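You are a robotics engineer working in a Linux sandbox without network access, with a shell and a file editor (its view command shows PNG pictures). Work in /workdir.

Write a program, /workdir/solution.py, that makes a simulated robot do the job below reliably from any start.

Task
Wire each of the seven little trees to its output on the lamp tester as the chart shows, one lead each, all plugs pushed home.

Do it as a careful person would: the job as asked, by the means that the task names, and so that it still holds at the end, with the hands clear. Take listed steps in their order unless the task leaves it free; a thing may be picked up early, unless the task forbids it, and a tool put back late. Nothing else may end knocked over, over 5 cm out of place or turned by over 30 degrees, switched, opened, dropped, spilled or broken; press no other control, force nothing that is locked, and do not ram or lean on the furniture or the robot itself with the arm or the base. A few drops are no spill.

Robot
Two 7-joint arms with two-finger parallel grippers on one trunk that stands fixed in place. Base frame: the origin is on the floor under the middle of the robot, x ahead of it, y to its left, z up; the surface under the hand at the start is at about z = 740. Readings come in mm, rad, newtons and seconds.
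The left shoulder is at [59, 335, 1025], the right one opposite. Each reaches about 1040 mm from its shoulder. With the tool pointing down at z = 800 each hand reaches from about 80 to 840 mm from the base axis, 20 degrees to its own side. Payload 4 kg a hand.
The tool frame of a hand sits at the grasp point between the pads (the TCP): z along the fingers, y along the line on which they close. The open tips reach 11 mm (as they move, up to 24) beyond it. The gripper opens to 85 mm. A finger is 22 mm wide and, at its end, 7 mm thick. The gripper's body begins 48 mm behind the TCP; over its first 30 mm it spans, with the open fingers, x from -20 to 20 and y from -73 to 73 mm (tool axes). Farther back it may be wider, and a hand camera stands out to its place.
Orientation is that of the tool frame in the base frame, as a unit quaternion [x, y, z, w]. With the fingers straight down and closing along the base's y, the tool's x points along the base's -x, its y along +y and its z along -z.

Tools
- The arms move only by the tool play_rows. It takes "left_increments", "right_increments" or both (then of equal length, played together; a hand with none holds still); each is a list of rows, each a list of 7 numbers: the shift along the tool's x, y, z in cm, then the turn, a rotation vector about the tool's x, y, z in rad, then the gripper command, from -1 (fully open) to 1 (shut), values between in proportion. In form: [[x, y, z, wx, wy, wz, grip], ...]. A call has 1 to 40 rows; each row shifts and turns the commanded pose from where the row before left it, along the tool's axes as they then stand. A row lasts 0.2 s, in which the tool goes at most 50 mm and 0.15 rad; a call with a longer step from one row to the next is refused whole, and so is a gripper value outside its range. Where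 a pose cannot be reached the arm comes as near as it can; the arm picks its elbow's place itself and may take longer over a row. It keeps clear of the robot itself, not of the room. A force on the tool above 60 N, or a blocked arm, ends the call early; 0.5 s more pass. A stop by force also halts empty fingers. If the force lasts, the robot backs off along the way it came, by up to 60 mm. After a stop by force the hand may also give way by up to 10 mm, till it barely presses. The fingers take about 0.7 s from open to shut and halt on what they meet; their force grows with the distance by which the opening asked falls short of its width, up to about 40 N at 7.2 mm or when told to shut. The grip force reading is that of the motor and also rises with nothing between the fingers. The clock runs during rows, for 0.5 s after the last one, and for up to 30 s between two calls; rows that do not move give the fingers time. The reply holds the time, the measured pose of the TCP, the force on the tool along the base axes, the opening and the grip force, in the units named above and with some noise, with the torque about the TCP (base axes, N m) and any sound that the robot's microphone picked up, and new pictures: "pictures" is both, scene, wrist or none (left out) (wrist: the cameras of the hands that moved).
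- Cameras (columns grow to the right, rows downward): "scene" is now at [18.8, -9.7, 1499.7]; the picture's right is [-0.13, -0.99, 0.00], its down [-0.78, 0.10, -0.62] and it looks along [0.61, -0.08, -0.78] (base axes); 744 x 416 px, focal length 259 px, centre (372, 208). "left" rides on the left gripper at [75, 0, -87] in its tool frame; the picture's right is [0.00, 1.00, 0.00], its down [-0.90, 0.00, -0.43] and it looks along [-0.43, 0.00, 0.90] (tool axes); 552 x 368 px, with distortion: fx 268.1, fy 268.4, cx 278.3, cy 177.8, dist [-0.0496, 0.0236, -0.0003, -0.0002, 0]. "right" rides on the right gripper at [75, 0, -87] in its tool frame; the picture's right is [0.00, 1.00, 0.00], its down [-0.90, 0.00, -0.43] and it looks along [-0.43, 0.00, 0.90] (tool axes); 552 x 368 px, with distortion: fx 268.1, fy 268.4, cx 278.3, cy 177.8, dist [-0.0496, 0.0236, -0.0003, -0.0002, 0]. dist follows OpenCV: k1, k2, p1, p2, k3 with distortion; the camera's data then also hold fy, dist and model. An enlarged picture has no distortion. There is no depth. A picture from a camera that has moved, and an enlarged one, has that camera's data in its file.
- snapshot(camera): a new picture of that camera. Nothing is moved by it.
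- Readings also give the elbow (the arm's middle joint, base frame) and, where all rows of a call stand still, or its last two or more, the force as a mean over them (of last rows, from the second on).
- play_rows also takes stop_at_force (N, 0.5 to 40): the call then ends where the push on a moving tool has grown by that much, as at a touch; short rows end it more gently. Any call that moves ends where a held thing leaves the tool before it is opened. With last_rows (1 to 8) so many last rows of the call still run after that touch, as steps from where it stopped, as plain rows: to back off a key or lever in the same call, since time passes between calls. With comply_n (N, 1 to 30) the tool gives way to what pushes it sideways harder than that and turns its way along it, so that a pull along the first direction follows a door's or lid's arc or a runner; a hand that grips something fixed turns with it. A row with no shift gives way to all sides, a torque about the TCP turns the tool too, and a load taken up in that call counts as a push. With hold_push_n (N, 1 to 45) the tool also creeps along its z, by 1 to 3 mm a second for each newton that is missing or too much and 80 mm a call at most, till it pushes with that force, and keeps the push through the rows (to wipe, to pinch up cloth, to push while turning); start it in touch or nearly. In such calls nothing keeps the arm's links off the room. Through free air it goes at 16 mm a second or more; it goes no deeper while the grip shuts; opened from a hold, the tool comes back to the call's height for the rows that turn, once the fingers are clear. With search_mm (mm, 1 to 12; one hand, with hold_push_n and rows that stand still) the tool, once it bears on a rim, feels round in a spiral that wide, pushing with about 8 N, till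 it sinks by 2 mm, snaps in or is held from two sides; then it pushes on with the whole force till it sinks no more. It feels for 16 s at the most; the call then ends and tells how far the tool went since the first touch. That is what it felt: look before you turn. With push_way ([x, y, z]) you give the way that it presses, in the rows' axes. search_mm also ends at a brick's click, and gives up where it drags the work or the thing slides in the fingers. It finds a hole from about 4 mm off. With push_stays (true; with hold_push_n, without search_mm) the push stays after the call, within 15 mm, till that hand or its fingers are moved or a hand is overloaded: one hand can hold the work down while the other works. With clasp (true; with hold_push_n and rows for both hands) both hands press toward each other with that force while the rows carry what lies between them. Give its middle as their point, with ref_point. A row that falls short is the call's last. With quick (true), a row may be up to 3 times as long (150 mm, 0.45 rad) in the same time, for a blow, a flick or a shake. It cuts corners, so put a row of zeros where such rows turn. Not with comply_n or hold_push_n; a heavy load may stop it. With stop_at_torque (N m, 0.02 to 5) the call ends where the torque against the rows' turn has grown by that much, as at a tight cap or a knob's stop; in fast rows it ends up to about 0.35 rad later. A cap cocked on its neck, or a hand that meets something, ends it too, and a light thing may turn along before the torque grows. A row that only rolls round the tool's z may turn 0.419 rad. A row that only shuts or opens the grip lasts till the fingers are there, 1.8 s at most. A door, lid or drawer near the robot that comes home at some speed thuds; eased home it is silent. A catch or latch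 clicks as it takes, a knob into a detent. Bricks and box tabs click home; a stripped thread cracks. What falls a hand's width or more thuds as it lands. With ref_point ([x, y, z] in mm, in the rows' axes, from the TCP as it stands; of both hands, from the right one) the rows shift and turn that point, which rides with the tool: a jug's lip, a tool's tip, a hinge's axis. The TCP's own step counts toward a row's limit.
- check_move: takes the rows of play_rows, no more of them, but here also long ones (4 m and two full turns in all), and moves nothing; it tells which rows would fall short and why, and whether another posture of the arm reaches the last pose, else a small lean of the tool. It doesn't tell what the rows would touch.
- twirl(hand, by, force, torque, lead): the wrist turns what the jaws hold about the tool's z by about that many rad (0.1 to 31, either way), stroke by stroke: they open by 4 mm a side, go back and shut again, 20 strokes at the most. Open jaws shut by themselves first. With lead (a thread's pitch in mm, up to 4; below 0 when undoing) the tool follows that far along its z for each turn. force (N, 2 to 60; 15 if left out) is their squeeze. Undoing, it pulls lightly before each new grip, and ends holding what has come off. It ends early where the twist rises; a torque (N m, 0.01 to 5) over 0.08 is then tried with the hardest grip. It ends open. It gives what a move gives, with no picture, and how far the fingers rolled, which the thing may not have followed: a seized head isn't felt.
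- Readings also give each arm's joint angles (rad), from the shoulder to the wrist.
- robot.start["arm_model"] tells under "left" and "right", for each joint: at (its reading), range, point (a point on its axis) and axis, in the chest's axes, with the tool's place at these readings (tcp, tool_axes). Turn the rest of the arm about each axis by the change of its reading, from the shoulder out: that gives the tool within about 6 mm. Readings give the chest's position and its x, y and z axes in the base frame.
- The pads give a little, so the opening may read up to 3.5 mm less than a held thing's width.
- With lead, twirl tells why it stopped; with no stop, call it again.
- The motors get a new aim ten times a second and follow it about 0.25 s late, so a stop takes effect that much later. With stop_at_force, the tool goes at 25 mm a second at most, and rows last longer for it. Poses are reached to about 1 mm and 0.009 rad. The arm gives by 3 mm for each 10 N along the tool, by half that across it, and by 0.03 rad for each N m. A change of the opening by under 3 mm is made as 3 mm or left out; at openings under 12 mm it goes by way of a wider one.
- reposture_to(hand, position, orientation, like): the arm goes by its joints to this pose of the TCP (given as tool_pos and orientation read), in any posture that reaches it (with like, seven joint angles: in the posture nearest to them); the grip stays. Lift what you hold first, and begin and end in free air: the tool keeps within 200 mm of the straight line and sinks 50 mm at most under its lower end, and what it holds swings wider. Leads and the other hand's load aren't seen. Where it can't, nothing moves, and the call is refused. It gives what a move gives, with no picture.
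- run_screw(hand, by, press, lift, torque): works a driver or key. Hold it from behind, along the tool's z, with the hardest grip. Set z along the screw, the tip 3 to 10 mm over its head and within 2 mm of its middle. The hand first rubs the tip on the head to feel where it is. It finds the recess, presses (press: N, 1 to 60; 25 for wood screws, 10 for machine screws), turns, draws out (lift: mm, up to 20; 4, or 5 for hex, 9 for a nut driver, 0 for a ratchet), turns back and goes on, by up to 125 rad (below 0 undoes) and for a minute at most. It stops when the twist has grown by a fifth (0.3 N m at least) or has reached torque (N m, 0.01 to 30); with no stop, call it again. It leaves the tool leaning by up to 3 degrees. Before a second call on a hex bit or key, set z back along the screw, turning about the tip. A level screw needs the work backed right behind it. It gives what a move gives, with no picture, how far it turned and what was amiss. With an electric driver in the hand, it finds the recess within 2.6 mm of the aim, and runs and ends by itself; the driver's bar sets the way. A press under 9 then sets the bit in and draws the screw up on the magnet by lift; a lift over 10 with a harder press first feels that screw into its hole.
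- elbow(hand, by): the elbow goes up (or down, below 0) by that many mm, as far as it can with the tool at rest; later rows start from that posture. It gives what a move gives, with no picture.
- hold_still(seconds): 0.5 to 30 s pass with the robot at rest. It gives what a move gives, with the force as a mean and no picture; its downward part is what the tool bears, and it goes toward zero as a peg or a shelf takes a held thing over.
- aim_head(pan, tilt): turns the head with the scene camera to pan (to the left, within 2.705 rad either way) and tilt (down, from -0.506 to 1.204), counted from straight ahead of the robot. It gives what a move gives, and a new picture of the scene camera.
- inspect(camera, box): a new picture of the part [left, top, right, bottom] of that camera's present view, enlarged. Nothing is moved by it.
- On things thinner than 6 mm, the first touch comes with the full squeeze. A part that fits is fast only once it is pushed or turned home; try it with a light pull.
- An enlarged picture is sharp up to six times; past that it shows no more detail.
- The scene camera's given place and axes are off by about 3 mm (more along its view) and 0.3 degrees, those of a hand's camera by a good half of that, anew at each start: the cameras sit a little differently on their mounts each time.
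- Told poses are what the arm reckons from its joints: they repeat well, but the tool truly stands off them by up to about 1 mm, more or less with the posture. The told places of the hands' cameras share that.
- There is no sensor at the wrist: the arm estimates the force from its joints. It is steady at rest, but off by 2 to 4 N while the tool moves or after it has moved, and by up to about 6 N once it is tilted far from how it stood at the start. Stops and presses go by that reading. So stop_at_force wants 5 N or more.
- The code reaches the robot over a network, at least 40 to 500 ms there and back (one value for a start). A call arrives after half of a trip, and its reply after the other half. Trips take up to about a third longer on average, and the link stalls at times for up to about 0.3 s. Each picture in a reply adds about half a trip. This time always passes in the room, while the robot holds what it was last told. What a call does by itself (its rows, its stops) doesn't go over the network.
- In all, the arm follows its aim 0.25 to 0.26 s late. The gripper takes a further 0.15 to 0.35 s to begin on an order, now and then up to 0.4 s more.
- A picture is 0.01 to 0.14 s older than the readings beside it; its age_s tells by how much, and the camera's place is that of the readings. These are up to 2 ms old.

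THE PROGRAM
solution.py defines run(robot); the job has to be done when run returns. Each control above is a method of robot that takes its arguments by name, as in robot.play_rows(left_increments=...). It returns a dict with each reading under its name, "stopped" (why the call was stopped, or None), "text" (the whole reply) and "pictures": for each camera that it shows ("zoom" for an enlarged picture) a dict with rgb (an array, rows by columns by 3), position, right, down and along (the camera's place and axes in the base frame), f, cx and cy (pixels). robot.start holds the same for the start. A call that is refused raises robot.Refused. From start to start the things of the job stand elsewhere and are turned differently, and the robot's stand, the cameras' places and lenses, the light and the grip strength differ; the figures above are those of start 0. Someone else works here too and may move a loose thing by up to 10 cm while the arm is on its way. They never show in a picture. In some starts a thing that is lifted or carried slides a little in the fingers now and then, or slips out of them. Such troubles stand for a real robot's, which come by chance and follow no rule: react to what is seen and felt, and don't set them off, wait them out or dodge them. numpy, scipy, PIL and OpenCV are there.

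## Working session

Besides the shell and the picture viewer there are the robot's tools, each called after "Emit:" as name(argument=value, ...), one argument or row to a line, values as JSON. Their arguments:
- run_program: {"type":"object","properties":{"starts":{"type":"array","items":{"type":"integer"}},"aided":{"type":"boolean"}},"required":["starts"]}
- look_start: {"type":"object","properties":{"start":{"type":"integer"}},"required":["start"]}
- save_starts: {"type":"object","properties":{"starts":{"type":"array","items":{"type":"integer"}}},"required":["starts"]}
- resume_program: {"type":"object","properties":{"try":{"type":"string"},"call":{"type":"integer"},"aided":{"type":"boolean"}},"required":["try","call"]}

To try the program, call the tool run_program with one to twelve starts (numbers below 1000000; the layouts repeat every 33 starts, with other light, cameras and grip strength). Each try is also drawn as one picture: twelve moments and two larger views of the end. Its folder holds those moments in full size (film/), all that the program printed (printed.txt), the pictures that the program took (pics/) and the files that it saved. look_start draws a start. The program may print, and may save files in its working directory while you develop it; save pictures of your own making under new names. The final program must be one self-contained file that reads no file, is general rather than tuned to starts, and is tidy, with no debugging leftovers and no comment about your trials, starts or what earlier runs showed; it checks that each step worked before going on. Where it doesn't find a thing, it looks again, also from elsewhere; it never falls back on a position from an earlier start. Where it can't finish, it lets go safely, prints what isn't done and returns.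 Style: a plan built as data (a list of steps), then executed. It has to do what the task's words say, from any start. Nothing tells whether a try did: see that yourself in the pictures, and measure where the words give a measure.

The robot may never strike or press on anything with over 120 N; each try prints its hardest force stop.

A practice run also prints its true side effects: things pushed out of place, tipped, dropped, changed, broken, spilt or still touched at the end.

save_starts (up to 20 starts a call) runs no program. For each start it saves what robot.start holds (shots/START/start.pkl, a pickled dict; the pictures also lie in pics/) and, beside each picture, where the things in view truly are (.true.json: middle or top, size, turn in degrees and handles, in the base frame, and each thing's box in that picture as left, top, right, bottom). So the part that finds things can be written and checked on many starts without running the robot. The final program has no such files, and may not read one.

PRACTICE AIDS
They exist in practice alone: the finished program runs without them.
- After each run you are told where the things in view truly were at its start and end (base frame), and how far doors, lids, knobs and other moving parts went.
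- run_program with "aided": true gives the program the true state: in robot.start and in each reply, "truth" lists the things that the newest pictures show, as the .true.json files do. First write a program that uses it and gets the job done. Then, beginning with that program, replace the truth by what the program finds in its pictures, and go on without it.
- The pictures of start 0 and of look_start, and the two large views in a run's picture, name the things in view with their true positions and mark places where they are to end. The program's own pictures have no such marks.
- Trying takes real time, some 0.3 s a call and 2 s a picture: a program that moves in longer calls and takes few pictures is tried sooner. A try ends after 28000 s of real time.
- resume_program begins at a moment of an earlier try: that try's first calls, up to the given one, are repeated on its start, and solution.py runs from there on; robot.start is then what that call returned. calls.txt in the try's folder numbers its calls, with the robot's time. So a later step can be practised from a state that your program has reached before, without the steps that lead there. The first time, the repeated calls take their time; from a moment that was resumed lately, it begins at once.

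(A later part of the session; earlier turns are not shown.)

```bash
cd /workdir; cat src/c_leads.py
```

```text
# ---------------------------------------------------------------- plugs and cords

@dataclass(eq=False)
class Plug:
    """An end of a lead, loose on the table or in a socket."""
    place: np.ndarray
    yaw: float
    socket: Socket = None
    doubtful: bool = False
    partner: "Plug" = None
    cord: np.ndarray = None
    sureness: float = 0.0

    @property
    def begun(self):
        """Whether an end of this plug's lead is in a socket."""
        return bool(self.socket or self.partner and self.partner.socket)

    def point(self, along, across=0.0):
        return (self.place + np.multiply.outer(along, ahead(self.yaw))
                + np.multiply.outer(across, leftward(self.yaw)))

    def lies_as(self, other, distance):
        return np.linalg.norm(self.place - other.place) < distance and abs(wrap(self.yaw - other.yaw)) < 0.6


class TableView(View):
    """The table from above, with maps of where it is hidden by cords and by plugs."""

    def mapped(self, boxes):
        behind = np.zeros(self.seen.shape, np.uint8)
        for box in boxes:
            outline = self.pixel(slide_to_height(box.corners(), self.eye, self.origin[2]))[::-1].T
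            cv2.fillConvexPoly(behind, cv2.convexHull(np.int32(outline.round())), 1)
        red, green, blue = np.moveaxis(blur(self.rgb + 1, 0.6 / self.step), -1, 0)
        tint = green - (red + blue) / 2
        clear = self.seen & (behind == 0)
        lit = clear & (green >= np.percentile(green[clear], 50))
        bare_tint, bare_green = (self.background(image) for image in (tint, green))
        bare_tint = np.maximum(bare_tint, 1)
        self.light = green / bare_green
        on_table = blur(np.float32(clear & (bare_tint > 0.2 * np.median(tint[lit]))), 1 / self.step)
        self.on_table = on_table > 0.5
        self.cords = np.clip(1 - tint / bare_tint, 0, 1) * self.on_table
        self.grey = np.clip(1 - tint / green / np.median((tint / green)[lit]), 0, 1) * self.seen
        return self

    def background(self, image):
        size = int(27 / self.step) | 1
        filled = cv2.morphologyEx(blur(image, 1.5 / self.step), cv2.MORPH_CLOSE, np.ones((size, size)))
        return blur(filled, 2 / self.step)

    def outline(self, image, places, yaws, along, across):
        """The mean of a map over points of a plug's outline, for plugs at many places and yaws."""
        axis = np.stack([np.cos(yaws), np.sin(yaws), 0 * yaws], -1)
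        side = np.cross(axis, places - self.eye)
        side /= np.linalg.norm(side, axis=-1, keepdims=True)
        a, b = grid(along, across).T[..., None]
        points = places[:, None] + a * axis[:, None] + b * side[:, None]
        return self.sample(image, slide_to_height(points, self.eye, self.origin[2])).mean(-1)

    def body_fit(self, places, yaws):
        inside = self.outline(self.grey, places, yaws, span(-11, 11, 4.4), [-4.5, -1.5, 1.5, 4.5])
        beside = self.outline(self.grey, places, yaws, span(-11, 11, 4.4), [-7.5, 7.5])
        beyond = self.outline(self.grey, places, yaws, [-18, -15, 15, 18], [-5.5, 5.5])
        ends = self.outline(self.grey, places, yaws, [-22, -19, -16, 16, 19, 22], [0])
        return inside - 0.4 * beside - 0.4 * beyond + 0.3 * ends

    def pin_fit(self, places, yaws):
        """How much the end ahead looks like a pin: bright, thin and without a cord."""
        return (self.outline(self.light, places, yaws, span(17, 23, 2), [-1, 0, 1])
                - self.outline(self.grey, places, yaws, span(15, 19, 2), [-2, 2])
                - self.outline(self.cords, places, yaws, span(31, 43, 3), [-2, 0, 2]))

    def plugs(self):
        """The plugs in the view. One whose pin is not plain is doubtful, and may be listed both ways round."""
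        solid = blur(self.grey * self.cords * (self.light < 0.8), 4.5 / self.step)
        found = []
        for place in self.place(*peaks(solid, int(9 / self.step) | 1, 0.33)):
            yaw = 0.0
            for shift, turn in ((4.0, np.pi / 2), (1.5, 0.2), (0.6, 0.06)):
                tries = grid(*[np.linspace(-shift, shift, 5)] * 2, [0], np.linspace(-turn, turn, 13 if turn > 1 else 7))
                fits = self.body_fit(place + tries[:, :3], yaw + tries[:, 3])
                place, yaw = place + tries[fits.argmax(), :3], yaw + tries[fits.argmax(), 3]
            found.append((fits.max(), place, yaw))
        plugs = []
        for fit, place, yaw in sorted(found, key=lambda item: -item[0]):
            apart = [abs(local(place, other.place, other.yaw)) / [20, 11] for other in plugs]
            if fit > 0.68 and all(gap.max() > 1 for gap in apart):
                ways = wrap(np.array([yaw, yaw + np.pi]))
                pins = self.pin_fit(np.array([place, place]), ways)
                plugs += [Plug(place, way, doubtful=pin < -0.35 or np.ptp(pins) < 0.5)
                          for way, pin in zip(ways, pins) if pin > pins.max() - 0.5]
        return plugs


def seated_plug(socket):
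    return Plug(socket.place - BODY_END * ahead(socket.box.yaw), socket.box.yaw, socket)


def follow_cords(view, plugs):
    """For each two plugs, the cost and course of the likeliest cord between them.

    The course from a plug to None is the first part of its cord, wherever that may end.
    """
    stride, turns = CORD_STRIDE, np.array([0, -0.06, 0.06, -0.14, 0.14, -0.27, 0.27, -0.45, 0.45, -0.7, 0.7])
    astray = np.where(view.on_table, 3 * (1 - blur(view.cords, 0.8 / view.step) / 0.85).clip(0, 1) ** 2, 1.2)
    tails = np.array([slide_to_height(plug.point(CONE_END), view.eye, view.origin[2]) for plug in plugs])
    tails = tails[:, 0] + 1j * tails[:, 1]
    yaws = np.array([plug.yaw for plug in plugs])
    seated = np.array([plug.socket is not None for plug in plugs], int)

    source, side = grid(np.arange(len(plugs)), np.arange(-4, 5)).T
    place = tails[source] + 1j * side * np.exp(1j * yaws[source])
    heading, cost = yaws[source] + np.pi, 0.05 * side ** 2
    history = [(place, source)]
    best = np.full((len(plugs), len(plugs)), np.inf)
    ends = {}
    for n in range(1, int((CORD_LENGTH + 90) / stride)):
        before = np.repeat(np.arange(len(place)), len(turns))
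        turn = np.tile(turns, len(place))
        source, heading = source[before], heading[before] + turn
        move = stride * np.exp(1j * heading)
        place = place[before] + move
        cost = cost[before] + 9 * turn ** 2
        for point in (place, place - move / 2):
            cost += view.sample(astray, np.stack([point.real, point.imag], -1), outside=1.2) / 2
        least = np.full(len(plugs), np.inf)
        np.minimum.at(least, source, cost)
        keep = np.flatnonzero(cost < least[source] + 9)
        keep = keep[np.argsort(cost[keep])]
        cell = np.int64([source[keep], place[keep].real / 3, place[keep].imag / 2.5, heading[keep] / 0.2]).T
        keep = keep[np.unique(cell @ [1 << 48, 1 << 32, 1 << 16, 1], return_index=True)[1]]
        keep = keep[np.argsort(cost[keep] - least[source[keep]])[:250 * len(plugs)]]
        source, place, heading, cost = source[keep], place[keep], heading[keep], cost[keep]
        history.append((place, before[keep]))

        for k in np.flatnonzero((cost == least[source]) & (n * stride < LONE_CORD)):
            on_cord = view.sample(astray, np.array([[place[k].real, place[k].imag]]), outside=1.2) < 0.5
            if on_cord and n - ends.get((source[k], None), [0])[0] <= 6:
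                ends[source[k], None] = n, k, 0
        gap = (tails - place[:, None]) * np.exp(-1j * yaws)
        for k, target in np.argwhere((abs(gap.real) <= stride) & (abs(gap.imag) < 7)):
            raised = seated[source[k]] + seated[target]
            excess = n * stride + gap[k, target].real - (CORD_LENGTH + 15 * raised)
            total = (cost[k] + 0.1 * gap[k, target].imag ** 2 + 9 * wrap(heading[k] - yaws[target]) ** 2
                     + 0.5 * (excess / (6 + 5 * raised)) ** 2)
            if total < best[source[k], target]:
                best[source[k], target], ends[source[k], target] = total, (n, k, excess)

    courses = {}
    for pair, (n, k, excess) in ends.items():
        course = []
        for place, before in history[n::-1]:
            course.append([place[k].real, place[k].imag])
            k = before[k]
        courses[pair] = slide_to_height(np.insert(course[::-1], 2, view.origin[2], 1), view.eye, CORD_Z)
        EXCESS[pair] = excess
    return best, courses

EXCESS = {}

def cheapest_pairing(costs, alone):
    """The cheapest way to pair the ends, given what each costs if left alone: (cost, pairs)."""
    @lru_cache(maxsize=None)
    def solve(rest):
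        if not rest:
            return 0.0, ()
        options = [(solve(rest[1:])[0] + alone[rest[0]], solve(rest[1:])[1])]
        for k, other in enumerate(rest[1:], 1):
            if costs[rest[0], other] < alone[rest[0]] + alone[other]:
                cost, pairs = solve(rest[1:k] + rest[k + 1:])
                options.append((cost + costs[rest[0], other], pairs + ((rest[0], other),)))
        return min(options)

    return solve(tuple(range(len(costs))))


def pair_plugs(view, plugs, wired, earlier):
    """Give each plug its partner, its cord and how sure that is.

    Wired are the sockets that belong together; pairs among the earlier plugs count where they still lie.
    Returns the plugs without the doubtful ones that no cord leads to.
    """
    if not plugs:
        return []
    alone = [6.0 if plug.doubtful else 26.0 for plug in plugs]
    one_way, courses = follow_cords(view, plugs)
    costs = np.minimum(one_way, one_way.T)
    np.fill_diagonal(costs, np.inf)
    former = [next((old for old in earlier if old.sureness > 10 and plug.lies_as(old, 18)), None) for plug in plugs]
    for i, j in combinations(range(len(plugs)), 2):
        if former[i] and former[j] and former[i].partner is former[j]:
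            costs[i, j] = costs[j, i] = min(costs[i, j], 40) - 12
    index = {plug.socket: k for k, plug in enumerate(plugs) if plug.socket}
    for i, j in combinations(index.values(), 2):
        costs[i, j] = costs[j, i] = np.inf
    for i, j in ((index[a], index[b]) for a, b in wired if a in index and b in index):
        costs[[i, j]] = costs[:, [i, j]] = np.inf
        costs[i, j] = costs[j, i] = 0
    for k, plug in enumerate(plugs):
        plug.cord = courses.get((k, None), plug.point([CONE_END]))
    total, pairs = cheapest_pairing(costs, alone)
    for i, j in pairs:
        without = costs.copy()
        without[i, j] = without[j, i] = np.inf
        sureness = cheapest_pairing(without, alone)[0] - total
        if one_way[j, i] < one_way[i, j]:
            i, j = j, i
        course = courses.get((i, j))
        for plug, partner, order in ((plugs[i], plugs[j], 1), (plugs[j], plugs[i], -1)):
            plug.partner, plug.sureness = partner, sureness
            if one_way[i, j] < 60:
                plug.cord = course[::order]
            plug.cost, plug.excess = one_way[i, j], EXCESS.get((i, j))
    return [plug for plug in plugs if plug.partner or not plug.doubtful]
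```

```bash
cd /workdir; cat src/d_hands.py
```

```text
# ---------------------------------------------------------------- the hands

FINGERS_DOWN = np.diag([-1.0, 1.0, -1.0])

# Points on the outside of a hand that stands open for a plug, and of its camera, in the tool frame.
HULL = np.concatenate(
    [grid([-x, 0, x], [-y, 0, y], [z]) for z, x, y in (
        (24, 11, 17), (16, 11, 21), (3, 11, 22), (-10, 11, 23), (-18, 19, 33), (-27, 19, 42), (-33, 19, 45),
        (-39, 19, 49), (-45, 20, 52), (-55, 20, 58), (-66, 20, 64), (-90, 36, 45), (-130, 36, 45))]
    + [grid([55, 95], [-25, 25], [-70, -105])])


@dataclass(frozen=True)
class Pose:
    """A place of the tool. Its camera is behind it; lean rolls it about the way ahead."""
    place: np.ndarray
    yaw: float
    lean: float = 0.0
    pitch: float = 0.0

    @property
    def axes(self):
        return Rotation.from_euler("ZXY", [self.yaw, self.lean, self.pitch]).as_matrix() @ FINGERS_DOWN

    def moved(self, forward=0.0, left=0.0, up=0.0):
        return replace(self, place=self.place + forward * ahead(self.yaw) + left * leftward(self.yaw) + up * UP)

    def drawn_back(self, distance):
        return replace(self, place=self.place - distance * self.axes[:, 2])

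    def at(self, z):
        return replace(self, place=at_height(self.place, z))

    def hull(self):
        return self.place + HULL @ self.axes.T

    def clear_of(self, boxes, margin=3.0):
        return not any(box.holds(self.hull(), margin).any() for box in boxes)

    def steps_to(self, goal, stride):
        start, end = (np.array([*p.place, p.yaw, p.lean, p.pitch]) for p in (self, goal))
        change = end - start
        count = int(max(np.linalg.norm(change[:3]) / stride, np.linalg.norm(change[3:]) / 0.14)) + 1
        return [Pose(v[:3], *v[3:]) for v in np.linspace(start, end, count + 1)[1:]]


class Hand:
    """An arm with its gripper and camera."""

    def __init__(self, robot, name):
        self.robot, self.name = robot, name
        self.side = 1 if name == "left" else -1
        self.shoulder = np.array([59.0, 335.0 * self.side, 1025.0])
        self.home = Pose(np.array([395.0, 480.0 * self.side, 990.0]), self.side * np.pi / 2)
        self.reply = robot.start
        self.opening = self.width
        self.depth = GRASP_Z - PLUG_Z  # how far beyond the grasp point the held plug's axis lies
        self.camera_shift = 0.0
        self.heard_snap = False

    def own_yaw(self, yaw):
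        """The same yaw, counted within the range through which this wrist turns."""
        middle = 1.96 * self.side
        return middle + wrap(yaw - middle)

    def wrist(self, pose):
        """Where the wrist is in this pose, from the shoulder."""
        return pose.place - WRIST_TO_TOOL * pose.axes[:, 2] - self.shoulder

    def reaches(self, pose):
        return 258 < np.linalg.norm(self.wrist(pose)) < 722 and -0.42 < self.side * self.own_yaw(pose.yaw) < 4.3

    def ease(self, pose):
        """How far the arm is, in this pose, from having its upper arm upright, its wrist folded or its elbow straight."""
        wrist = self.wrist(pose)
        distance = np.linalg.norm(wrist)
        spread = (UPPER_ARM ** 2 + distance ** 2 - FOREARM ** 2) / (2 * UPPER_ARM * distance)
        rise = np.arcsin(wrist[2] / distance) + np.arccos(np.clip(spread, -1, 1))
        elbow = UPPER_ARM * (np.cos(rise) * ahead(np.arctan2(wrist[1], wrist[0])) + np.sin(rise) * UP)
        fold = np.arccos(np.clip((wrist - elbow) @ pose.axes[:, 2] / FOREARM, -1, 1))
        return min(np.pi / 2 - 0.1 - rise, 2.04 - fold, (720 - distance) / 200)

    def hoisted(self, place, z=HOIST_Z):
        """The easiest pose at this height from which a lead hangs over a place.

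        The hand faces the boxes already, since turning it later would twist the cord and throw the lower plug about.
        """
        poses = [Pose(at_height(place, z), 0.0, pitch=pitch).moved(75 + 65 * pitch) for pitch in span(-0.7, 0, 0.05)]
        return max(poses, key=self.ease)

    @property
    def pose(self):
        axes = Rotation.from_quat(self.reply[f"{self.name}_orientation"]).as_matrix()
        yaw, lean, pitch = Rotation.from_matrix(axes @ FINGERS_DOWN).as_euler("ZXY")
        return Pose(np.array(self.reply[f"{self.name}_tool_pos"], float), self.own_yaw(yaw), lean, pitch)

    @property
    def width(self):
        return self.reply[f"{self.name}_grip_width"]

    @property
    def holds(self):
        return self.opening == SHUT and self.width > 0.8

    @property
    def holds_plug(self):
        return self.opening == SHUT and 12.3 < self.width < 15.0

    @property
    def camera(self):
        cam = self.reply["pictures"][self.name]
        return {**cam, "position": cam["position"] + self.camera_shift * np.asarray(cam["right"])}

    def rows(self, goals, stride, rest):
        grip = 1 - 2 * min(self.opening, 85) / 85
        path = [self.pose]
        for goal in goals:
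            path += path[-1].steps_to(replace(goal, yaw=self.own_yaw(goal.yaw)), stride)
        return [[*(a.axes.T @ (b.place - a.place) / 10).tolist(),
                 *Rotation.from_matrix(a.axes.T @ b.axes).as_rotvec().tolist(), grip]
                for a, b in zip(path, path[1:])] + [[0.0] * 6 + [grip]] * rest

    def play(self, rows, look=False, **options):
        """Play rows; returns why they were stopped, or None."""
        for first in range(0, len(rows), 40):
            pictures = "wrist" if look and first + 40 >= len(rows) else "none"
            self.reply = self.robot.play_rows(**{f"{self.name}_increments": rows[first:first + 40]},
                                              pictures=pictures, **options)
            self.heard_snap |= any("heard" in line and "snap" in line for line in self.reply["text"].splitlines())
            if self.reply["stopped"]:
                break
        return self.reply["stopped"]

    def move(self, *goals, stride=45.0, look=False, slack=2.0):
        """Go through free air by way of these poses, and make sure of arriving within slack."""
        goal = goals[-1]
        stopped = self.play(self.rows(goals, stride, rest=2), look)
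        if not stopped and np.linalg.norm(self.pose.place - goal.place) > slack:
            stopped = self.play(self.rows([goal], stride, rest=2), look)
        if stopped:
            raise Mishap(f"the {self.name} hand was stopped: {stopped}")
        if np.linalg.norm(self.pose.place - goal.place) > slack + 3 or np.linalg.norm(self.pose.axes - goal.axes) > 0.08:
            raise Mishap(f"the {self.name} hand fell short of its aim")

    def feel(self, *goals, force=6.0, stride=5.0):
        """Go slowly by way of these poses; returns whether a touch ended the move."""
        return bool(self.play(self.rows(goals, stride, rest=0), stop_at_force=force))

    def set_opening(self, opening):
        self.opening = opening
        self.play(self.rows([], 0, rest=2))

    def push(self, force, **options):
        """Push straight ahead with this force."""
        self.play(self.rows([], 0, rest=10), hold_push_n=force, push_way=[-1, 0, 0], **options)

    def park(self):
        """Rise along the fingers, clear of the trees, go out of the head camera's view and unwind the arm."""
        pose = self.pose
        if np.linalg.norm(pose.place - self.home.place) > 10:
            if pose.place[2] < TREE_TOP + 30:
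                out = pose.drawn_back(max(0.0, HOVER_Z - pose.place[2]))
                self.move(out, replace(out, place=at_height(out.place - [40, 0, 0], TREE_TOP + 45)), slack=15)
            self.move(self.home, slack=15)
        if abs(np.subtract(self.reply[f"{self.name}_joint angles"], HOME_POSTURE)).max() > 0.9:
            LOG("reposture", self.name, self.reply[f"{self.name}_joint angles"])
            self.reply = self.robot.reposture_to(
                hand=self.name, position=self.home.place.tolist(), like=HOME_POSTURE,
                orientation=Rotation.from_matrix(self.home.axes).as_quat().tolist())


class HeadError:
    """How the places that the head camera gives are off: by a shift, a stretch and a turn, learnt from the hands."""

    def __init__(self):
        self.terms, self.offsets = np.diag([0.3, 0.3, 150.0, 400.0]), np.zeros(4)

    @staticmethod
    def terms_at(place):
        x, y = place[0] - 500, place[1]
        return np.array([[1, 0, x, -y], [0, 1, y, x]])

    def learn(self, place, found):
        self.terms = np.r_[self.terms, self.terms_at(place)]
        self.offsets = np.r_[self.offsets, (found - place)[:2]]

    def corrected(self, place):
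        fit = np.linalg.lstsq(self.terms, self.offsets, rcond=None)[0]
        return place + [*self.terms_at(place) @ fit, 0]


def centre_camera(hand):
    """The fingers centre the plug that they hold: take the camera's sideways error from that."""
    pose = hand.pose
    x, y, z = pose.axes.T
    step = 0.25
    view = View([hand.camera], pose.place + hand.depth * z + 10 * x - 20 * y, -step * x, step * y, (220, 161))
    image = np.log(view.rgb.mean(2) + 25)
    mirrored = np.ascontiguousarray(image[:, 20:-20][:, ::-1])
    hand.camera_shift -= (cv2.matchTemplate(image, mirrored, cv2.TM_CCOEFF_NORMED).argmax() - 20) * step / 2


def find_socket(hand, socket, guess):
    """Where near guess the hand's camera sees this socket, by the empty rings of its box."""
    box = socket.box
    view = View.upright([hand.camera], guess, box.yaw, 24, 95, 0.5)
    rings = ring_map(view)
    empty = np.array([box.socket(k) - socket.place for k in range(box.count)
                      if k not in box.filled and abs(k - socket.index) * box.pitch < 80])
    shifts = grid(span(-14, 14, 0.5), span(-10, 10, 0.25)) @ np.array([ahead(box.yaw), leftward(box.yaw)])
    scores = ring_scores(view, rings, guess + shifts[:, None] + empty).clip(0)
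    best = (scores ** 2).sum(1).argmax()
    LOG("rings", scores[best], shifts[best])
    if scores[best].max() < 0.27:
        raise Mishap(f"{socket} is not where it was")
    return guess + shifts[best]
```

```bash
cd /workdir; cat src/e_choices.py
```

```text
# ---------------------------------------------------------------- what to take, and how

@dataclass
class Scene:
    """What one look of the head camera showed."""
    boxes: list
    view: TableView
    plugs: list
    setbacks: list

    def seated(self, socket):
        return next(plug for plug in self.plugs if plug.socket == socket)

    @property
    def unused(self):
        return [plug for plug in self.plugs if not plug.begun]

    def other_plugs(self, *plugs):
        """All plugs but these, as level points with their radius."""
        return np.concatenate([np.zeros((0, 3))] + [
            np.c_[other.point(span(-22, 26, 4))[:, :2], [4, 4, 4] + [7] * 6 + [5, 2, 2, 2]]
            for other in self.plugs if other not in plugs])

    def other_cords(self, plug):
        """The cords of all other leads, as level points with their radius."""
        return np.concatenate([np.zeros((0, 3))] + [
            cord_points(other.cord) for other in self.plugs if other not in (plug, plug.partner)])

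    def other_leads(self, plug):
        return np.r_[self.other_plugs(plug), self.other_cords(plug)]

    @cached_property
    def edge_room(self):
        """A map of how far the table's edge, or a box, is from each point."""
        return ndimage.distance_transform_edt(np.pad(self.view.on_table, 1))[1:-1, 1:-1] * self.view.step

    def setbacks_near(self, place):
        """How often a try to take hold of something here has failed."""
        return sum(np.linalg.norm((place - other)[:2]) < 12 for other in self.setbacks)

    def depth(self, points):
        """How far points lie in front of the row of boxes."""
        return np.mean([box.place[0] for box in self.boxes]) - np.asarray(points)[..., 0]


def cord_points(cord):
    points = np.concatenate([cord, (cord[1:] + cord[:-1]) / 2])
    return np.c_[points[:, :2], np.full(len(points), CORD_RADIUS)]


def room_for_fingers(others, place, yaw, opening):
    """The gap between fingers that come down here and the nearest of the other things."""
    beyond = abs(local(others, place, yaw)) - [FINGER_WIDTH / 2, opening / 2 + FINGER_THICKNESS]
    return np.min(beyond.max(1) - others[:, 2], initial=50.0)


@dataclass
class Grasp:
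    """The fingers come down at landing along the plug, and from there slide to its body.

    In a shallow grasp their tips stay above the cords beside the plug. Near a box the hand leans away from it.
    """
    hand: Hand
    plug: Plug
    landing: float
    opening: float
    shallow: bool
    lean: float
    backs_out: bool = False
    fit_to_plug_in: bool = True
    cost: float = 0.0

    @property
    def dip(self):
        """How much lower the one finger ends than the middle between the tips."""
        return 14 * abs(np.sin(self.lean))

    @property
    def depth(self):
        height = max(self.dip + 1, (2 * CORD_RADIUS + 0.5) * self.shallow)
        return FINGER_TIPS - (PLUG_RADIUS - height) / np.cos(self.lean)

    def pose(self, along):
        return Pose(self.plug.point(along), self.plug.yaw, self.lean).drawn_back(self.depth)


def plan_grasp(scene, plug, hand):
    """How this hand can take a loose plug without catching another cord; None if it cannot.

    A begun lead was laid down last, so the cords that cross it run under it.
    """
    plugs = scene.other_plugs(plug)
    things = np.r_[scene.other_leads(plug), cord_points(plug.cord[12:])]
    along, across = local(things, plug.place, plug.yaw).T
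    crossings = along[abs(across) < 5]

    def crossed(low, high):
        return bool(((crossings > low) & (crossings < high)).any())

    def possible(pose):
        return (hand.reaches(pose) and hand.reaches(replace(pose, lean=0.0).at(HOVER_Z))
                and pose.clear_of(scene.boxes))

    setbacks = scene.setbacks_near(plug.place)
    options = []
    for landing, opening, usable, cost in ((GRIP_AT, OPEN, not crossed(-26, 8), 0),
                                           (-36, PINCH, not crossed(-50, -12), 25),
                                           (41, 3, not crossed(12, 55), 30)):
        room = room_for_fingers(plugs, plug.point(landing), plug.yaw, opening)
        shallow = room_for_fingers(things, plug.point(landing), plug.yaw, opening) < 1.5
        if (usable or plug.begun) and room > -1 and setbacks < 2:
            leaning = (Grasp(hand, plug, landing, opening, shallow, lean) for lean in (0, -0.1, 0.1, -0.2, 0.2, -0.3, 0.3))
            grasp = next((g for g in leaning if possible(g.pose(landing)) and possible(g.pose(GRIP_AT))), None)
            if grasp:
                grasp.backs_out = landing <= GRIP_AT and crossed(-14, 32) and not plug.begun
                grasp.fit_to_plug_in = abs(grasp.lean) < 0.25 and not crossed(-15, 15)
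                grasp.cost = (cost + 40 * shallow + 15 * max(0.0, 3 - room) + 100 * abs(grasp.lean)
                              + 50 * (setbacks + plug.doubtful + crossed(-30, 32)))
                options.append(grasp)
    return min(options, key=lambda grasp: grasp.cost, default=None)


def seated_pose(place, yaw, lean, depth=GRASP_Z - PLUG_Z):
    """The pose of a hand whose plug, held so deep, is home in a socket at this place."""
    return Pose(place - (BODY_END - GRIP_AT) * ahead(yaw), yaw, lean).drawn_back(depth)


def plan_lean(hand, socket, filled):
    """The least lean with which this hand reaches a socket between the plugs; None if there is none."""
    box = socket.box
    neighbours = np.array([box.socket(k) - BODY_END * ahead(box.yaw) for k in filled if k != socket.index])
    for lean in -hand.side * span(0, 0.75, 0.05):
        pose = seated_pose(socket.place, box.yaw, lean)
        if hand.reaches(pose.moved(PUSH_RESERVE)):
            gaps = np.linalg.norm(pose.hull()[:, None] - neighbours.reshape(-1, 3), axis=2)
            return lean if np.all(gaps > PLUG_RADIUS + 4) else None
    return None


def best_hand(hands, thing):
    """The hand that reaches a socket or a box most easily."""
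    return min(hands, key=lambda hand: np.linalg.norm(thing.place - hand.shoulder))


def free_spots(scene, lead, anchor):
    """Where on the table a plug may lie, its cord running to anchor: (places, yaws, how crowded)."""
    others = cKDTree(np.r_[scene.other_plugs(*lead), scene.other_cords(lead[0]), np.zeros((1, 3))][:, :2])
    places = grid(scene.depth(np.zeros(3)) - span(70, 230, 10), span(-510, 510, 15), [PLUG_Z])
    ways = (places - anchor) * [1, 1, 0]
    axes = places[:, None] + span(-45, 30, 15)[:, None] * (ways / np.linalg.norm(ways, axis=1)[:, None])[:, None]
    room = others.query(axes[..., :2])[0].min(1)
    edge = scene.view.sample(scene.edge_room, axes).min(1)
    crowding = 3 * (45 - room).clip(0) + 8 * (55 - edge).clip(0) + (abs(places[:, 1]) - 450).clip(0)
    return places, np.arctan2(ways[:, 1], ways[:, 0]), crowding


def can_take_at(scene, hand, pose):
    return (hand.reaches(pose) and hand.reaches(pose.at(HOVER_Z)) and pose.clear_of(scene.boxes, 15)
            and 0.3 < hand.side * hand.own_yaw(pose.yaw) < 3.5)


def choose_landing(scene, grasp, socket):
    """Where a hoisted lead's lower plug is best set down, to be taken later: (cost, pose); None if nowhere."""
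    hand, anchor = grasp.hand, socket.place - 75 * ahead(socket.box.yaw)
    places, yaws, costs = free_spots(scene, (grasp.plug, grasp.plug.partner), anchor)
    slack = LAID_LENGTH - np.linalg.norm(places - anchor, axis=1)
    costs += 1.2 * slack + 3 * (abs(scene.depth(places) - 135) - 15).clip(0)
    for k in np.argsort(costs):
        pose = Pose(at_height(places[k], GRASP_Z), yaws[k])
        if slack[k] > 0 and can_take_at(scene, hand, pose) and hand.ease(hand.hoisted(pose.moved(TRAIL_SLIDE).place)) > 0:
            return costs[k], pose
    return None


def loop_between(*sockets):
    """About where the cord of a lead between two sockets will lie: on half an ellipse."""
    first, second = (seated_plug(socket).point(CONE_END) for socket in sockets)
    half = (first - second) / 2
    depth = np.sqrt(max(0.0, 2 * ((CORD_LENGTH + 15) / np.pi) ** 2 - half @ half))
    turns = np.linspace(0, np.pi, 50)[:, None]
    return second + half + np.cos(turns) * half - np.sin(turns) * [depth, 0, 0]


def choose_lead(scene, hands, connections):
    """The best unused lead for the first of these pairs of sockets; None if none can be taken.

    Returns the grasp of one plug and the landing of the other. Each finished lead covers a part
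    of the table, so the choice leaves for every later pair a lead with a plug in the open.
    A lead whose far end is not in sight, and may lie on a box, goes first.
    """
    leads = []
    for plug in scene.unused:
        if not any(plug in lead for lead in leads):
            leads.append([plug, plug.partner] if plug.partner else [plug])
    grasps = [[grasp for plug in lead for hand in hands if (grasp := plan_grasp(scene, plug, hand))] for lead in leads]
    loops = [loop_between(*pair)[:, :2] for pair in connections]

    def trouble(grasp, turn):
        body = grasp.plug.point(span(-25, 15, 10))[:, None, :2]
        gap = min((np.linalg.norm(body - loop, axis=2).min() for loop in loops[:turn]), default=np.inf)
        return (grasp.cost + 400 * np.exp(-(gap / 22) ** 2) + 100 * (not grasp.fit_to_plug_in)
                + 250 * (grasp.hand is not best_hand(hands, connections[turn][1])))

    troubles = np.array([[min([500] + [trouble(grasp, turn) for grasp in ways]) + 400 * (len(lead) == 1)
                          for lead, ways in zip(leads, grasps)] for turn in range(len(connections))])
    socket, options = connections[0][0], []
    for k, ways in enumerate(grasps):
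        later = np.delete(troubles[1:], k, axis=1)
        for grasp in ways:
            lean = plan_lean(grasp.hand, socket, socket.box.filled)
            landing = lean is not None and choose_landing(scene, grasp, socket)
            if landing:
                cost = trouble(grasp, 0) + landing[0] + 200 * abs(lean) + 0.1 * scene.depth(grasp.plug.place)
                options.append((cost + later[linear_sum_assignment(later)].sum(), grasp, landing[1]))
    return min(options, key=lambda option: option[0])[1:] if options else None


def choose_grasp(scene, hands, plug, socket):
    """The best grasp of this plug that is fit for plugging it into the socket; None if there is none."""
    options = []
    for hand in hands:
        grasp, lean = plan_grasp(scene, plug, hand), plan_lean(hand, socket, socket.box.filled)
        if grasp and grasp.fit_to_plug_in and lean is not None:
            options.append((grasp.cost + 60 * abs(lean) + 20 * abs(hand.own_yaw(plug.yaw)), grasp))
    return min(options, key=lambda option: option[0])[1] if options else None


def choose_spot(scene, grasp):
    """A free spot on the table, away from where a grasped plug lay.

    An unused lead may lie under others, so its plug is not taken back over them.
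    """
    plug = grasp.plug
    anchor = plug.cord[-1] if plug.begun else plug.cord[len(plug.cord) // 3]
    places, yaws, costs = free_spots(scene, (plug,), anchor)
    travel = np.linalg.norm(places - plug.place, axis=1)
    costs += 0.3 * travel + 1000 * (travel < 50)
    if plug.begun:
        slack = LAID_LENGTH - np.linalg.norm(places - anchor, axis=1)
        costs += 0.5 * slack + 1000 * (slack < 0)
    else:
        costs += 3 * (-local(places, plug.place, plug.yaw)[:, 0]).clip(0)
    for k in np.argsort(costs):
        pose = Pose(at_height(places[k], GRASP_Z), yaws[k])
        if can_take_at(scene, grasp.hand, pose):
            return pose
    raise Mishap("there is no free spot on the table")


@dataclass
class Pull:
    """A hand pinches a plug's cord at the first of these poses, and takes it through the others."""
    cost: float
    plug: Plug
    way: list
    hand: Hand = None


def pinches(scene, plug, first, last):
    """Where the fingers have room on a part of a plug's cord: (cost, length of cord up to there, pose along it)."""
    cord, others = plug.cord, scene.other_leads(plug)
    others = others[cKDTree(cord_points(cord)[:, :2]).query(others[:, :2])[0] > 3]  # two traces of one cord
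    for k in range(int(first / CORD_STRIDE), min(int(last / CORD_STRIDE), len(cord) - 2)):
        way = cord[k + 2] - cord[k - 2]
        pose = Pose(at_height(cord[k], GRASP_Z), np.arctan2(way[1], way[0]))
        room = room_for_fingers(others, pose.place, pose.yaw, PINCH)
        if room > -1:
            yield 4 * max(0.0, 5 - room) + 40 * scene.setbacks_near(pose.place), k * CORD_STRIDE, pose


def best_pull(scene, hands, pulls):
    """The cheapest of these pulls that a hand can make, with its fingers either way round."""
    options = [Pull(pull.cost + abs(hand.own_yaw(pull.way[0].yaw + turn)), pull.plug,
                    [replace(pose, yaw=pose.yaw + turn) for pose in pull.way], hand)
               for pull in pulls for hand in hands for turn in (0, np.pi)]
    for pull in sorted(options, key=lambda option: option.cost):
        hand, poses = pull.hand, [pull.way[0].at(HOVER_Z), *pull.way]
        if (np.ptp([hand.own_yaw(pose.yaw) for pose in poses]) < 3.6
                and all(hand.reaches(pose) and pose.clear_of(scene.boxes, 1) for pose in poses)):
            return pull
    raise Mishap("no cord can be pinched")


def tugs(scene, plug):
    """The pulls that draw a plug back along its cord, from under the other leads into the open."""
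    others = cKDTree(np.r_[scene.other_leads(plug), np.zeros((1, 3))][:, :2])
    course = np.r_[plug.point(span(BODY_END + 2, CONE_END + 3, -CORD_STRIDE)), plug.cord][:, :2]
    room = ndimage.minimum_filter1d(others.query(course)[0], 6, origin=-3)
    for cost, length, start in pinches(scene, plug, 28, 280):
        for k, swerve in grid(range(6, min(22, len(course)), 3), [0, -0.5, 0.5]):
            end = replace(start, place=start.place + k * CORD_STRIDE * ahead(start.yaw + swerve))
            if 60 < scene.depth(end.place) < 245:
                yield Pull(cost + length / 8 + k / 2 + 24 * abs(swerve) + 3 * max(0.0, 25 - room[int(k)]),
                           plug, [start, end.moved(up=4)])


def swings(scene, begun, side):
    """The pulls that lift the loose end of a begun lead, wherever it is, and lay it down on this side."""
    front = Pose(begun.point(CONE_END), begun.yaw).moved(-100)
    for cost, length, start in pinches(scene, begun, 150, 330):
        top = front.moved(up=min(0.7 * length, 170) + FINGER_TIPS)
        aside = side * np.sqrt((0.9 * length) ** 2 - 100 ** 2)
        way = [start, replace(top, yaw=begun.yaw + np.pi),
               *(replace(pose, yaw=side * np.pi / 2)
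                 for pose in (top.moved(left=0.3 * aside, up=-15), front.moved(left=aside).at(GRASP_Z + 4)))]
        yield Pull(cost - length / 7, begun, way)
```

```bash
cd /workdir; cat src/f_job.py
```

```text
# ---------------------------------------------------------------- the work

class Bench:
    """The robot at the bench, with what it knows of the things there."""

    def __init__(self, robot):
        self.robot = robot
        self.hands = [Hand(robot, "left"), Hand(robot, "right")]
        self.head = self.middle = self.boxes = self.scene = None
        self.connections, self.setbacks = [], []
        self.head_angles, self.head_error = cycle(HEAD_ANGLES), HeadError()

    # ---- looking

    def zoom(self, depths, heights, widths):
        """An enlarged head picture of a region, given from the middle of the row of boxes."""
        points = np.array([self.middle + [x, y, z] for x, z in zip(depths, heights) for y in widths])
        pixels = project(self.head, points).clip(0, self.head["rgb"].shape[1::-1])
        box = [int(v) for v in (*pixels.min(0), *pixels.max(0))]
        return self.robot.inspect(camera="scene", box=box)["pictures"]["zoom"]

    def table_pictures(self):
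        return [self.zoom((-300, 100), (TABLE, TABLE + 70), widths) for widths in ((-20, 560), (-560, 20))]

    def turn_head(self):
        """Look at the table from the next of some angles."""
        pan, tilt = next(self.head_angles)
        self.head = self.robot.aim_head(pan=pan, tilt=tilt)["pictures"]["scene"]

    def find_things(self):
        """Find the boxes, and read from the chart which output belongs to which tree's socket."""
        for hand in self.hands:
            hand.opening = OPEN
            hand.park()
        for _ in HEAD_ANGLES:
            self.turn_head()
            view = View.level([self.head], TROUGH_TOP * UP, 0.0, (350, 950), (-700, 700), 4.0)
            red, green, blue = np.moveaxis(view.rgb, -1, 0)
            lawn = view.place(*np.nonzero((green > 2 * blue) & (green > 1.15 * red) & (green > 50)))
            if len(lawn) < 100:
                continue
            self.middle = np.array([np.percentile(lawn[:, 0], 5), np.percentile(lawn[:, 1], [2, 98]).mean(), 0])
            cams = self.table_pictures()
            self.boxes = find_boxes(cams, self.middle)
            chart = read_chart(self.zoom((130, 330), (TABLE + 20, TABLE + 390), (-300, 300)))
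            if self.boxes and chart:
                tester, *troughs = self.boxes
                trees = [Socket(box, k) for box in troughs for k in range(box.count)]
                unlike = [[np.linalg.norm(ring_colour(cams, tree) - colour) for colour, _ in chart] for tree in trees]
                self.connections = [(Socket(tester, chart[c][1] - 1), trees[t])
                                    for t, c in zip(*linear_sum_assignment(unlike))]
                self.connections.sort(key=self.turn_of)
                return
        raise Mishap("the boxes and the chart were not found")

    def turn_of(self, connection):
        """Each hand fills its farthest output first, while there is room to lean over the nearer ones."""
        output, tree = connection
        side = best_hand(self.hands, tree).side
        return -side, side * output.place[1]

    def survey(self):
        """With the hands out of the way, see where the boxes and all leads are now."""
        for hand in self.hands:
            hand.park()
        cams = self.table_pictures()
        for box in self.boxes:
            if not follow_box(cams, box):
                raise Mishap(f"the {box.name} is not to be seen")
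            box.filled = {k for k in box.filled if not looks_empty(cams, Socket(box, k))}
            box.snapped &= box.filled
        view = TableView.level(cams, at_height(self.middle, PLUG_Z), 0.0,
                               (-LEADS_DEPTH, 120), (-LEADS_HALF_WIDTH, LEADS_HALF_WIDTH)).mapped(self.boxes)
        seated = [seated_plug(Socket(box, k)) for box in self.boxes for k in sorted(box.filled)]
        shown = [slide_to_height(plug.place, view.eye, PLUG_Z) for plug in seated]
        plugs = seated + [plug for plug in view.plugs()
                          if all(np.linalg.norm(plug.place - place) > 18 for place in shown)]
        plugs = pair_plugs(view, plugs, self.connections, self.scene.plugs if self.scene else [])
        self.scene = Scene(self.boxes, view, plugs, self.setbacks)
        return self.scene

    def hover(self, hand, place, yaw):
        """Look at the table from above a place."""
        above = Pose(at_height(place, HOVER_Z), yaw).moved(-25)
        while not above.clear_of(self.boxes, 8):
            above = above.moved(up=12)
        hand.move(above.at(max(above.place[2], TREE_TOP + 35)), above, look=True)
        view = TableView.level([hand.camera], at_height(place, PLUG_Z), yaw, (-75, 50), (-60, 60), 0.5)
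        return view.mapped(self.boxes)

    # ---- handling plugs and cords

    def take(self, grasp):
        """Take a loose plug by its body and lift it."""
        hand, seen = grasp.hand, grasp.plug
        self.setbacks.append(seen.place)
        hand.opening = grasp.opening
        expected = Plug(self.head_error.corrected(seen.place), seen.yaw)
        near = [plug for plug in self.hover(hand, expected.place, seen.yaw).plugs() if plug.lies_as(expected, 14)]
        if not near:
            raise Mishap("the plug is not where it was")
        grasp = replace(grasp, plug=min(near, key=lambda plug: np.linalg.norm(plug.place - expected.place)))
        LOG("hover", (grasp.plug.place - expected.place)[:2], wrap(grasp.plug.yaw - seen.yaw), grasp.plug.doubtful)
        self.head_error.learn(seen.place, grasp.plug.place)

        landing = grasp.pose(grasp.landing)
        hand.move(landing.drawn_back(hand.pose.place[2] - GRASP_Z - 10), landing.drawn_back(16))
        hand.feel(landing.drawn_back(-9))
        height = (hand.pose.drawn_back(-FINGER_TIPS).place[2] - grasp.dip) - TABLE
        LOG("touch", height, grasp.shallow)
        if height > 3 * CORD_RADIUS:
            raise Mishap("the fingers came down on something")
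        on_cord = height > CORD_RADIUS + 0.3
        grasp.shallow |= on_cord
        landing, grip = (grasp.pose(along).moved(up=np.clip(height - 2 * CORD_RADIUS * on_cord, -1.2, 1.2))
                         for along in (grasp.landing, GRIP_AT))
        hand.move(landing)
        if grasp.landing != GRIP_AT:
            hand.set_opening(OPEN)
            if hand.feel(grip, force=8):
                raise Mishap("the fingers could not slide to the plug")
        hand.set_opening(SHUT)
        if not hand.holds_plug:
            raise Mishap("the fingers did not close on the plug alone")
        hand.depth = grasp.depth
        grip = grip.moved(-28 if grasp.backs_out else 0)
        hand.move(grip, grip.drawn_back(CARRY_Z - GRASP_Z), stride=15)
        if not hand.holds_plug:
            raise Mishap("the plug slipped")
        self.setbacks.pop()

    def draw_out(self, hand, landing):
        """Hoist a lead from under the others, and trail its lower plug on the table to the landing."""
        start, touchdown = hand.pose, landing.moved(TRAIL_SLIDE)
        tops = [hand.hoisted(place) for place in np.linspace(start.place, touchdown.place, 9)]
        if hand.feel(next(top for top in tops if hand.ease(top) > 0), force=9, stride=14):
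            self.setbacks.append(start.place)
            hand.move(start, stride=28)
            raise Mishap("the lead is caught or has slipped")
        SNAP(hand, "top")
        hand.move(tops[-1], stride=14, slack=10)
        SNAP(hand, "over")
        hand.move(hand.hoisted(touchdown.moved(-TRAIL_LENGTH).place, TRAIL_Z), stride=18, slack=10)
        SNAP(hand, "trail")

    def carry(self, hand, goal):
        """Carry a plug to a pose, passing well in front of the boxes."""
        start, end = hand.pose, replace(goal.at(CARRY_Z), yaw=hand.own_yaw(goal.yaw))
        for back in span(0, 160, 20):
            way = [replace(pose, place=pose.place - [back * share, 0, 0])
                   for pose, share in ((start, 1.0), (end, 0.5))] + [end]
            path = [step for a, b in zip([start] + way, way) for step in a.steps_to(b, 20)]
            if all(step.clear_of(self.boxes, 0) and step.moved(25).clear_of(self.boxes, 0) for step in path[1:]):
                break
        hand.move(*way, stride=28, slack=5)
        hand.move(goal, stride=12, look=True)
        if not hand.holds_plug:
            raise Mishap("the plug slipped")

    def plug_in(self, hand, socket):
        """Push the plug in this hand home into a socket, and let go of it."""
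        yaw, lean = socket.box.yaw, plan_lean(hand, socket, socket.box.filled)
        guess = self.head_error.corrected(socket.place)
        self.carry(hand, seated_pose(guess, yaw, lean, hand.depth).moved(-42))
        centre_camera(hand)
        place = find_socket(hand, socket, guess)
        self.head_error.learn(socket.place, place)
        home = seated_pose(place, yaw, lean, hand.depth)
        hand.move(home.moved(-30), home.moved(BODY_END - PIN_END - 4), stride=8)
        hand.heard_snap = False
        hand.push(30, search_mm=5)
        LOG("push", hand.heard_snap, local(hand.pose.place, home.place, yaw), hand.pose.place[2] - home.place[2], "lean", lean, "cam", hand.camera_shift)
        if not hand.heard_snap and local(hand.pose.place, home.place, yaw)[0] < -7:
            hand.move(hand.pose.moved(-30), stride=8)
            raise Mishap(f"the pin did not find {socket}")
        socket.box.filled.add(socket.index)
        hand.set_opening(OPEN)
        hand.move(seated_pose(place, yaw, lean).moved(BEHIND_PLUG - GRIP_AT), stride=10)
        self.press(hand, socket)

    def press(self, hand, socket):
        """With the fingers as a fork round the cord, press on the back of a plug till it is home."""
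        start = hand.pose
        hand.set_opening(FORK)
        touched = hand.feel(start.moved(36), stride=2.5)
        if touched:
            hand.push(25 if hand.heard_snap else 45)
            LOG("press", hand.heard_snap, local(hand.pose.place, start.place, start.yaw), hand.reply[hand.name + "_force"])
            if not hand.heard_snap:
                hand.feel(hand.pose.moved(6), force=10, stride=1)
                LOG("press2", hand.heard_snap, local(hand.pose.place, start.place, start.yaw), hand.reply[hand.name + "_force"])
            hand.play(hand.rows([hand.pose.moved(-12)], 6, rest=0))
        hand.set_opening(OPEN)
        if not (touched and hand.heard_snap):
            raise Mishap("the plug has not snapped home")
        socket.box.snapped.add(socket.index)

    def pull(self, pulls):
        """Make the best of these pulls at a cord."""
        pull = best_pull(self.scene, self.hands, pulls)
        hand, start, cord = pull.hand, pull.way[0], pull.plug.cord
        LOG("pull", hand.name, *[(p.place.round().tolist(), round(p.yaw, 1)) for p in pull.way])
        self.setbacks.append(start.place)
        hand.opening = PINCH
        expected = self.head_error.corrected(start.place)
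        view = self.hover(hand, expected, start.yaw)
        piece = cord[np.linalg.norm(cord - at_height(start.place, CORD_Z), axis=1) < 22]
        across = span(-6, 6, 0.5)
        shifts = expected - start.place + across[:, None] * leftward(start.yaw)
        cover = view.sample(blur(view.cords, 3), slide_to_height(piece + shifts[:, None], view.eye, PLUG_Z)).mean(1)
        best = (cover - 0.02 * abs(across)).argmax()
        if cover[best] < 0.35:
            raise Mishap("the cord is not where it was")
        start = replace(start, place=start.place + shifts[best])
        hand.move(start.at(hand.pose.place[2] - 10), start.moved(up=20))
        hand.feel(start.moved(up=-3))
        hand.move(hand.pose.moved(up=0.7))
        hand.set_opening(SHUT)
        LOG("pinch", hand.width, hand.pose.place, cover[best])
        if not hand.holds or hand.width > 2 * CORD_RADIUS + 0.5:
            raise Mishap("the fingers did not close on one cord")
        if hand.feel(start.moved(up=4), *pull.way[1:], force=8, stride=8):
            raise Mishap("the cord is caught or has slipped")
        hand.set_opening(PINCH)

    def let_go(self):
        """Bring the hands to rest, with what they held laid on the table."""
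        for hand in self.hands:
            if hand.holds and hand.pose.place[2] > GRASP_Z + 8:
                low = replace(hand.pose, lean=0.0, pitch=0.0).at(CARRY_Z)
                while not low.at(GRASP_Z).clear_of(self.boxes, 45):
                    low = replace(low, place=low.place - [15, 0, 0])
                hand.play(hand.rows([low, low.at(GRASP_Z + 25)], 20, rest=0))
                hand.feel(low.at(GRASP_Z))
            if hand.opening == SHUT:
                hand.set_opening(OPEN)
            try:
                hand.park()
            except Mishap:
                hand.robot.hold_still(seconds=0.5)

    # ---- the steps of the plan

    def steady(self, box):
        """Push a light box gently against the rail behind it, so that it does not give way to the plugs."""
        hand = best_hand(self.hands, box)
        hand.opening = WIDE
        face = Pose(at_height(self.head_error.corrected(box.place), box.top - 22), 0.0, pitch=-0.25).drawn_back(11)
        before = face.moved(-32 - WIDE / 2 * abs(np.tan(box.yaw)))
        hand.move(before.at(TREE_TOP + 45), before)
        box.steady = hand.feel(face.moved(35), force=14, stride=3)
        LOG("steady", box.name, box.steady, hand.pose.place - face.place, hand.reply[hand.name + "_force"])
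        hand.move(hand.pose.moved(-25))

    def press_home(self, socket):
        """Come down behind a plug that sits in its socket, and press it the rest of the way."""
        hand = best_hand(self.hands, socket)
        lean = plan_lean(hand, socket, socket.box.filled)
        if lean is None:
            raise Mishap(f"no hand reaches {socket}")
        behind = seated_pose(self.head_error.corrected(socket.place), socket.box.yaw, lean).moved(BEHIND_PLUG - GRIP_AT)
        hand.opening, hand.heard_snap = OPEN, False
        hand.move(behind.drawn_back(70).at(TREE_TOP + 45), behind.drawn_back(70), behind.drawn_back(25))
        if hand.feel(behind, force=8):
            raise Mishap("the fingers came down on something")
        self.press(hand, socket)

    def begin_lead(self, socket, mate):
        """Plug in the first end of an unused lead; if that can't be taken as it lies, move it first."""
        later = [pair for pair in self.connections if socket not in pair and not any(end.filled for end in pair)]
        choice = choose_lead(self.scene, self.hands, [(socket, mate)] + later)
        if choice is None:
            return self.uncover(best_hand(self.hands, mate))
        grasp, landing = choice
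        if not grasp.fit_to_plug_in:
            return self.shift(grasp)
        LOG("first", socket, grasp.hand.name, grasp.plug.place, grasp.plug.yaw, grasp.landing, grasp.lean, grasp.cost, "to", landing.place, landing.yaw)
        self.take(grasp)
        self.draw_out(grasp.hand, landing)
        self.plug_in(grasp.hand, socket)

    def uncover(self, hand):
        """Tug a plug of an unused lead out into the open, for this hand."""
        plugs = self.scene.unused
        if not plugs:
            self.turn_head()
            raise Mishap("no unused lead is to be seen")
        handy = [plug for plug in plugs if hand.side * np.sin(plug.yaw) > 0] or plugs
        self.pull(tug for plug in handy for tug in tugs(self.scene, plug))

    def finish_lead(self, socket, begun):
        """Plug in the loose end of a begun lead; if that can't be taken as it lies, lay it down anew."""
        hand, plug = best_hand(self.hands, socket), begun.partner
        grasp = plug and choose_grasp(self.scene, self.hands, plug, socket)
        if plug: LOG("second", socket, plug.place, plug.yaw, plug.sureness, grasp and (grasp.hand.name, grasp.landing, grasp.lean, round(grasp.cost)))
        if grasp and plug.sureness > 6:
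            self.take(grasp)
            return self.plug_in(grasp.hand, socket)
        grasp = plug and plug.sureness > 6 and plan_grasp(self.scene, plug, hand)
        if grasp:
            return self.shift(grasp)
        self.pull(swings(self.scene, begun, hand.side))

    def shift(self, grasp):
        """Take a plug and lay it down in the open."""
        hand, spot = grasp.hand, choose_spot(self.scene, grasp)
        LOG("shift", grasp.plug.place, hand.name, spot.place)
        self.take(grasp)
        spot = spot.at(PLUG_Z + hand.depth)
        self.carry(hand, spot.moved(up=22))
        hand.feel(spot)
        hand.set_opening(OPEN)


@dataclass
class Steady:
    """A step: set a box against the rail."""
    box: Box
    tries: int = 0

    @property
    def done(self):
        return self.box.steady or len(self.box.snapped) == self.box.count

    def work(self, bench):
        bench.steady(self.box)

    def __str__(self):
        return f"set the {self.box.name} against the rail"


@dataclass
class Fill:
    """A step: push a plug home into socket; its lead's other plug belongs in mate."""
    socket: Socket
    mate: Socket
    tries: int = 0

    @property
    def done(self):
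        return self.socket.snapped

    def work(self, bench):
        if self.socket.filled:
            bench.press_home(self.socket)
        elif self.mate.filled:
            bench.finish_lead(self.socket, bench.scene.seated(self.mate))
        else:
            bench.begin_lead(self.socket, self.mate)

    def __str__(self):
        return f"push a plug home into {self.socket}"


def make_plan(bench):
    """First the boxes, then two steps for each tree: its output, and the tree itself."""
    return [Steady(box) for box in bench.boxes] + [
        step for output, tree in bench.connections for step in (Fill(output, tree), Fill(tree, output))]


def succeeds(bench, name, action):
    """Whether an action went through; after one that did not, the hands are brought to rest."""
    try:
        action(bench)
    except (Mishap, bench.robot.Refused) as trouble:
        print(f"{name}: {trouble}")
        bench.let_go()
        return False
    return True


def carry_out(bench, plan):
    """Look, and work at the first step that is not done, until all are done or have failed too often."""
    while any(succeeds(bench, "look at the table", Bench.survey) or bench.turn_head() for _ in HEAD_ANGLES):
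        step = next((step for step in plan if not step.done and step.tries < TRIES), None)
        if step is None:
            return
        step.tries += 1
        succeeds(bench, step, step.work)


def run(robot):
    bench = Bench(robot)
    try:
        bench.find_things()
    except (Mishap, robot.Refused) as trouble:
        print(f"Nothing is wired: {trouble}")
        return
    plan = make_plan(bench)
    carry_out(bench, plan)
    bench.let_go()
    undone = [step for step in plan if not step.done]
    for step in undone:
        print(f"Not done: {step}")
    if not undone:
        print("All seven trees are wired.")
```

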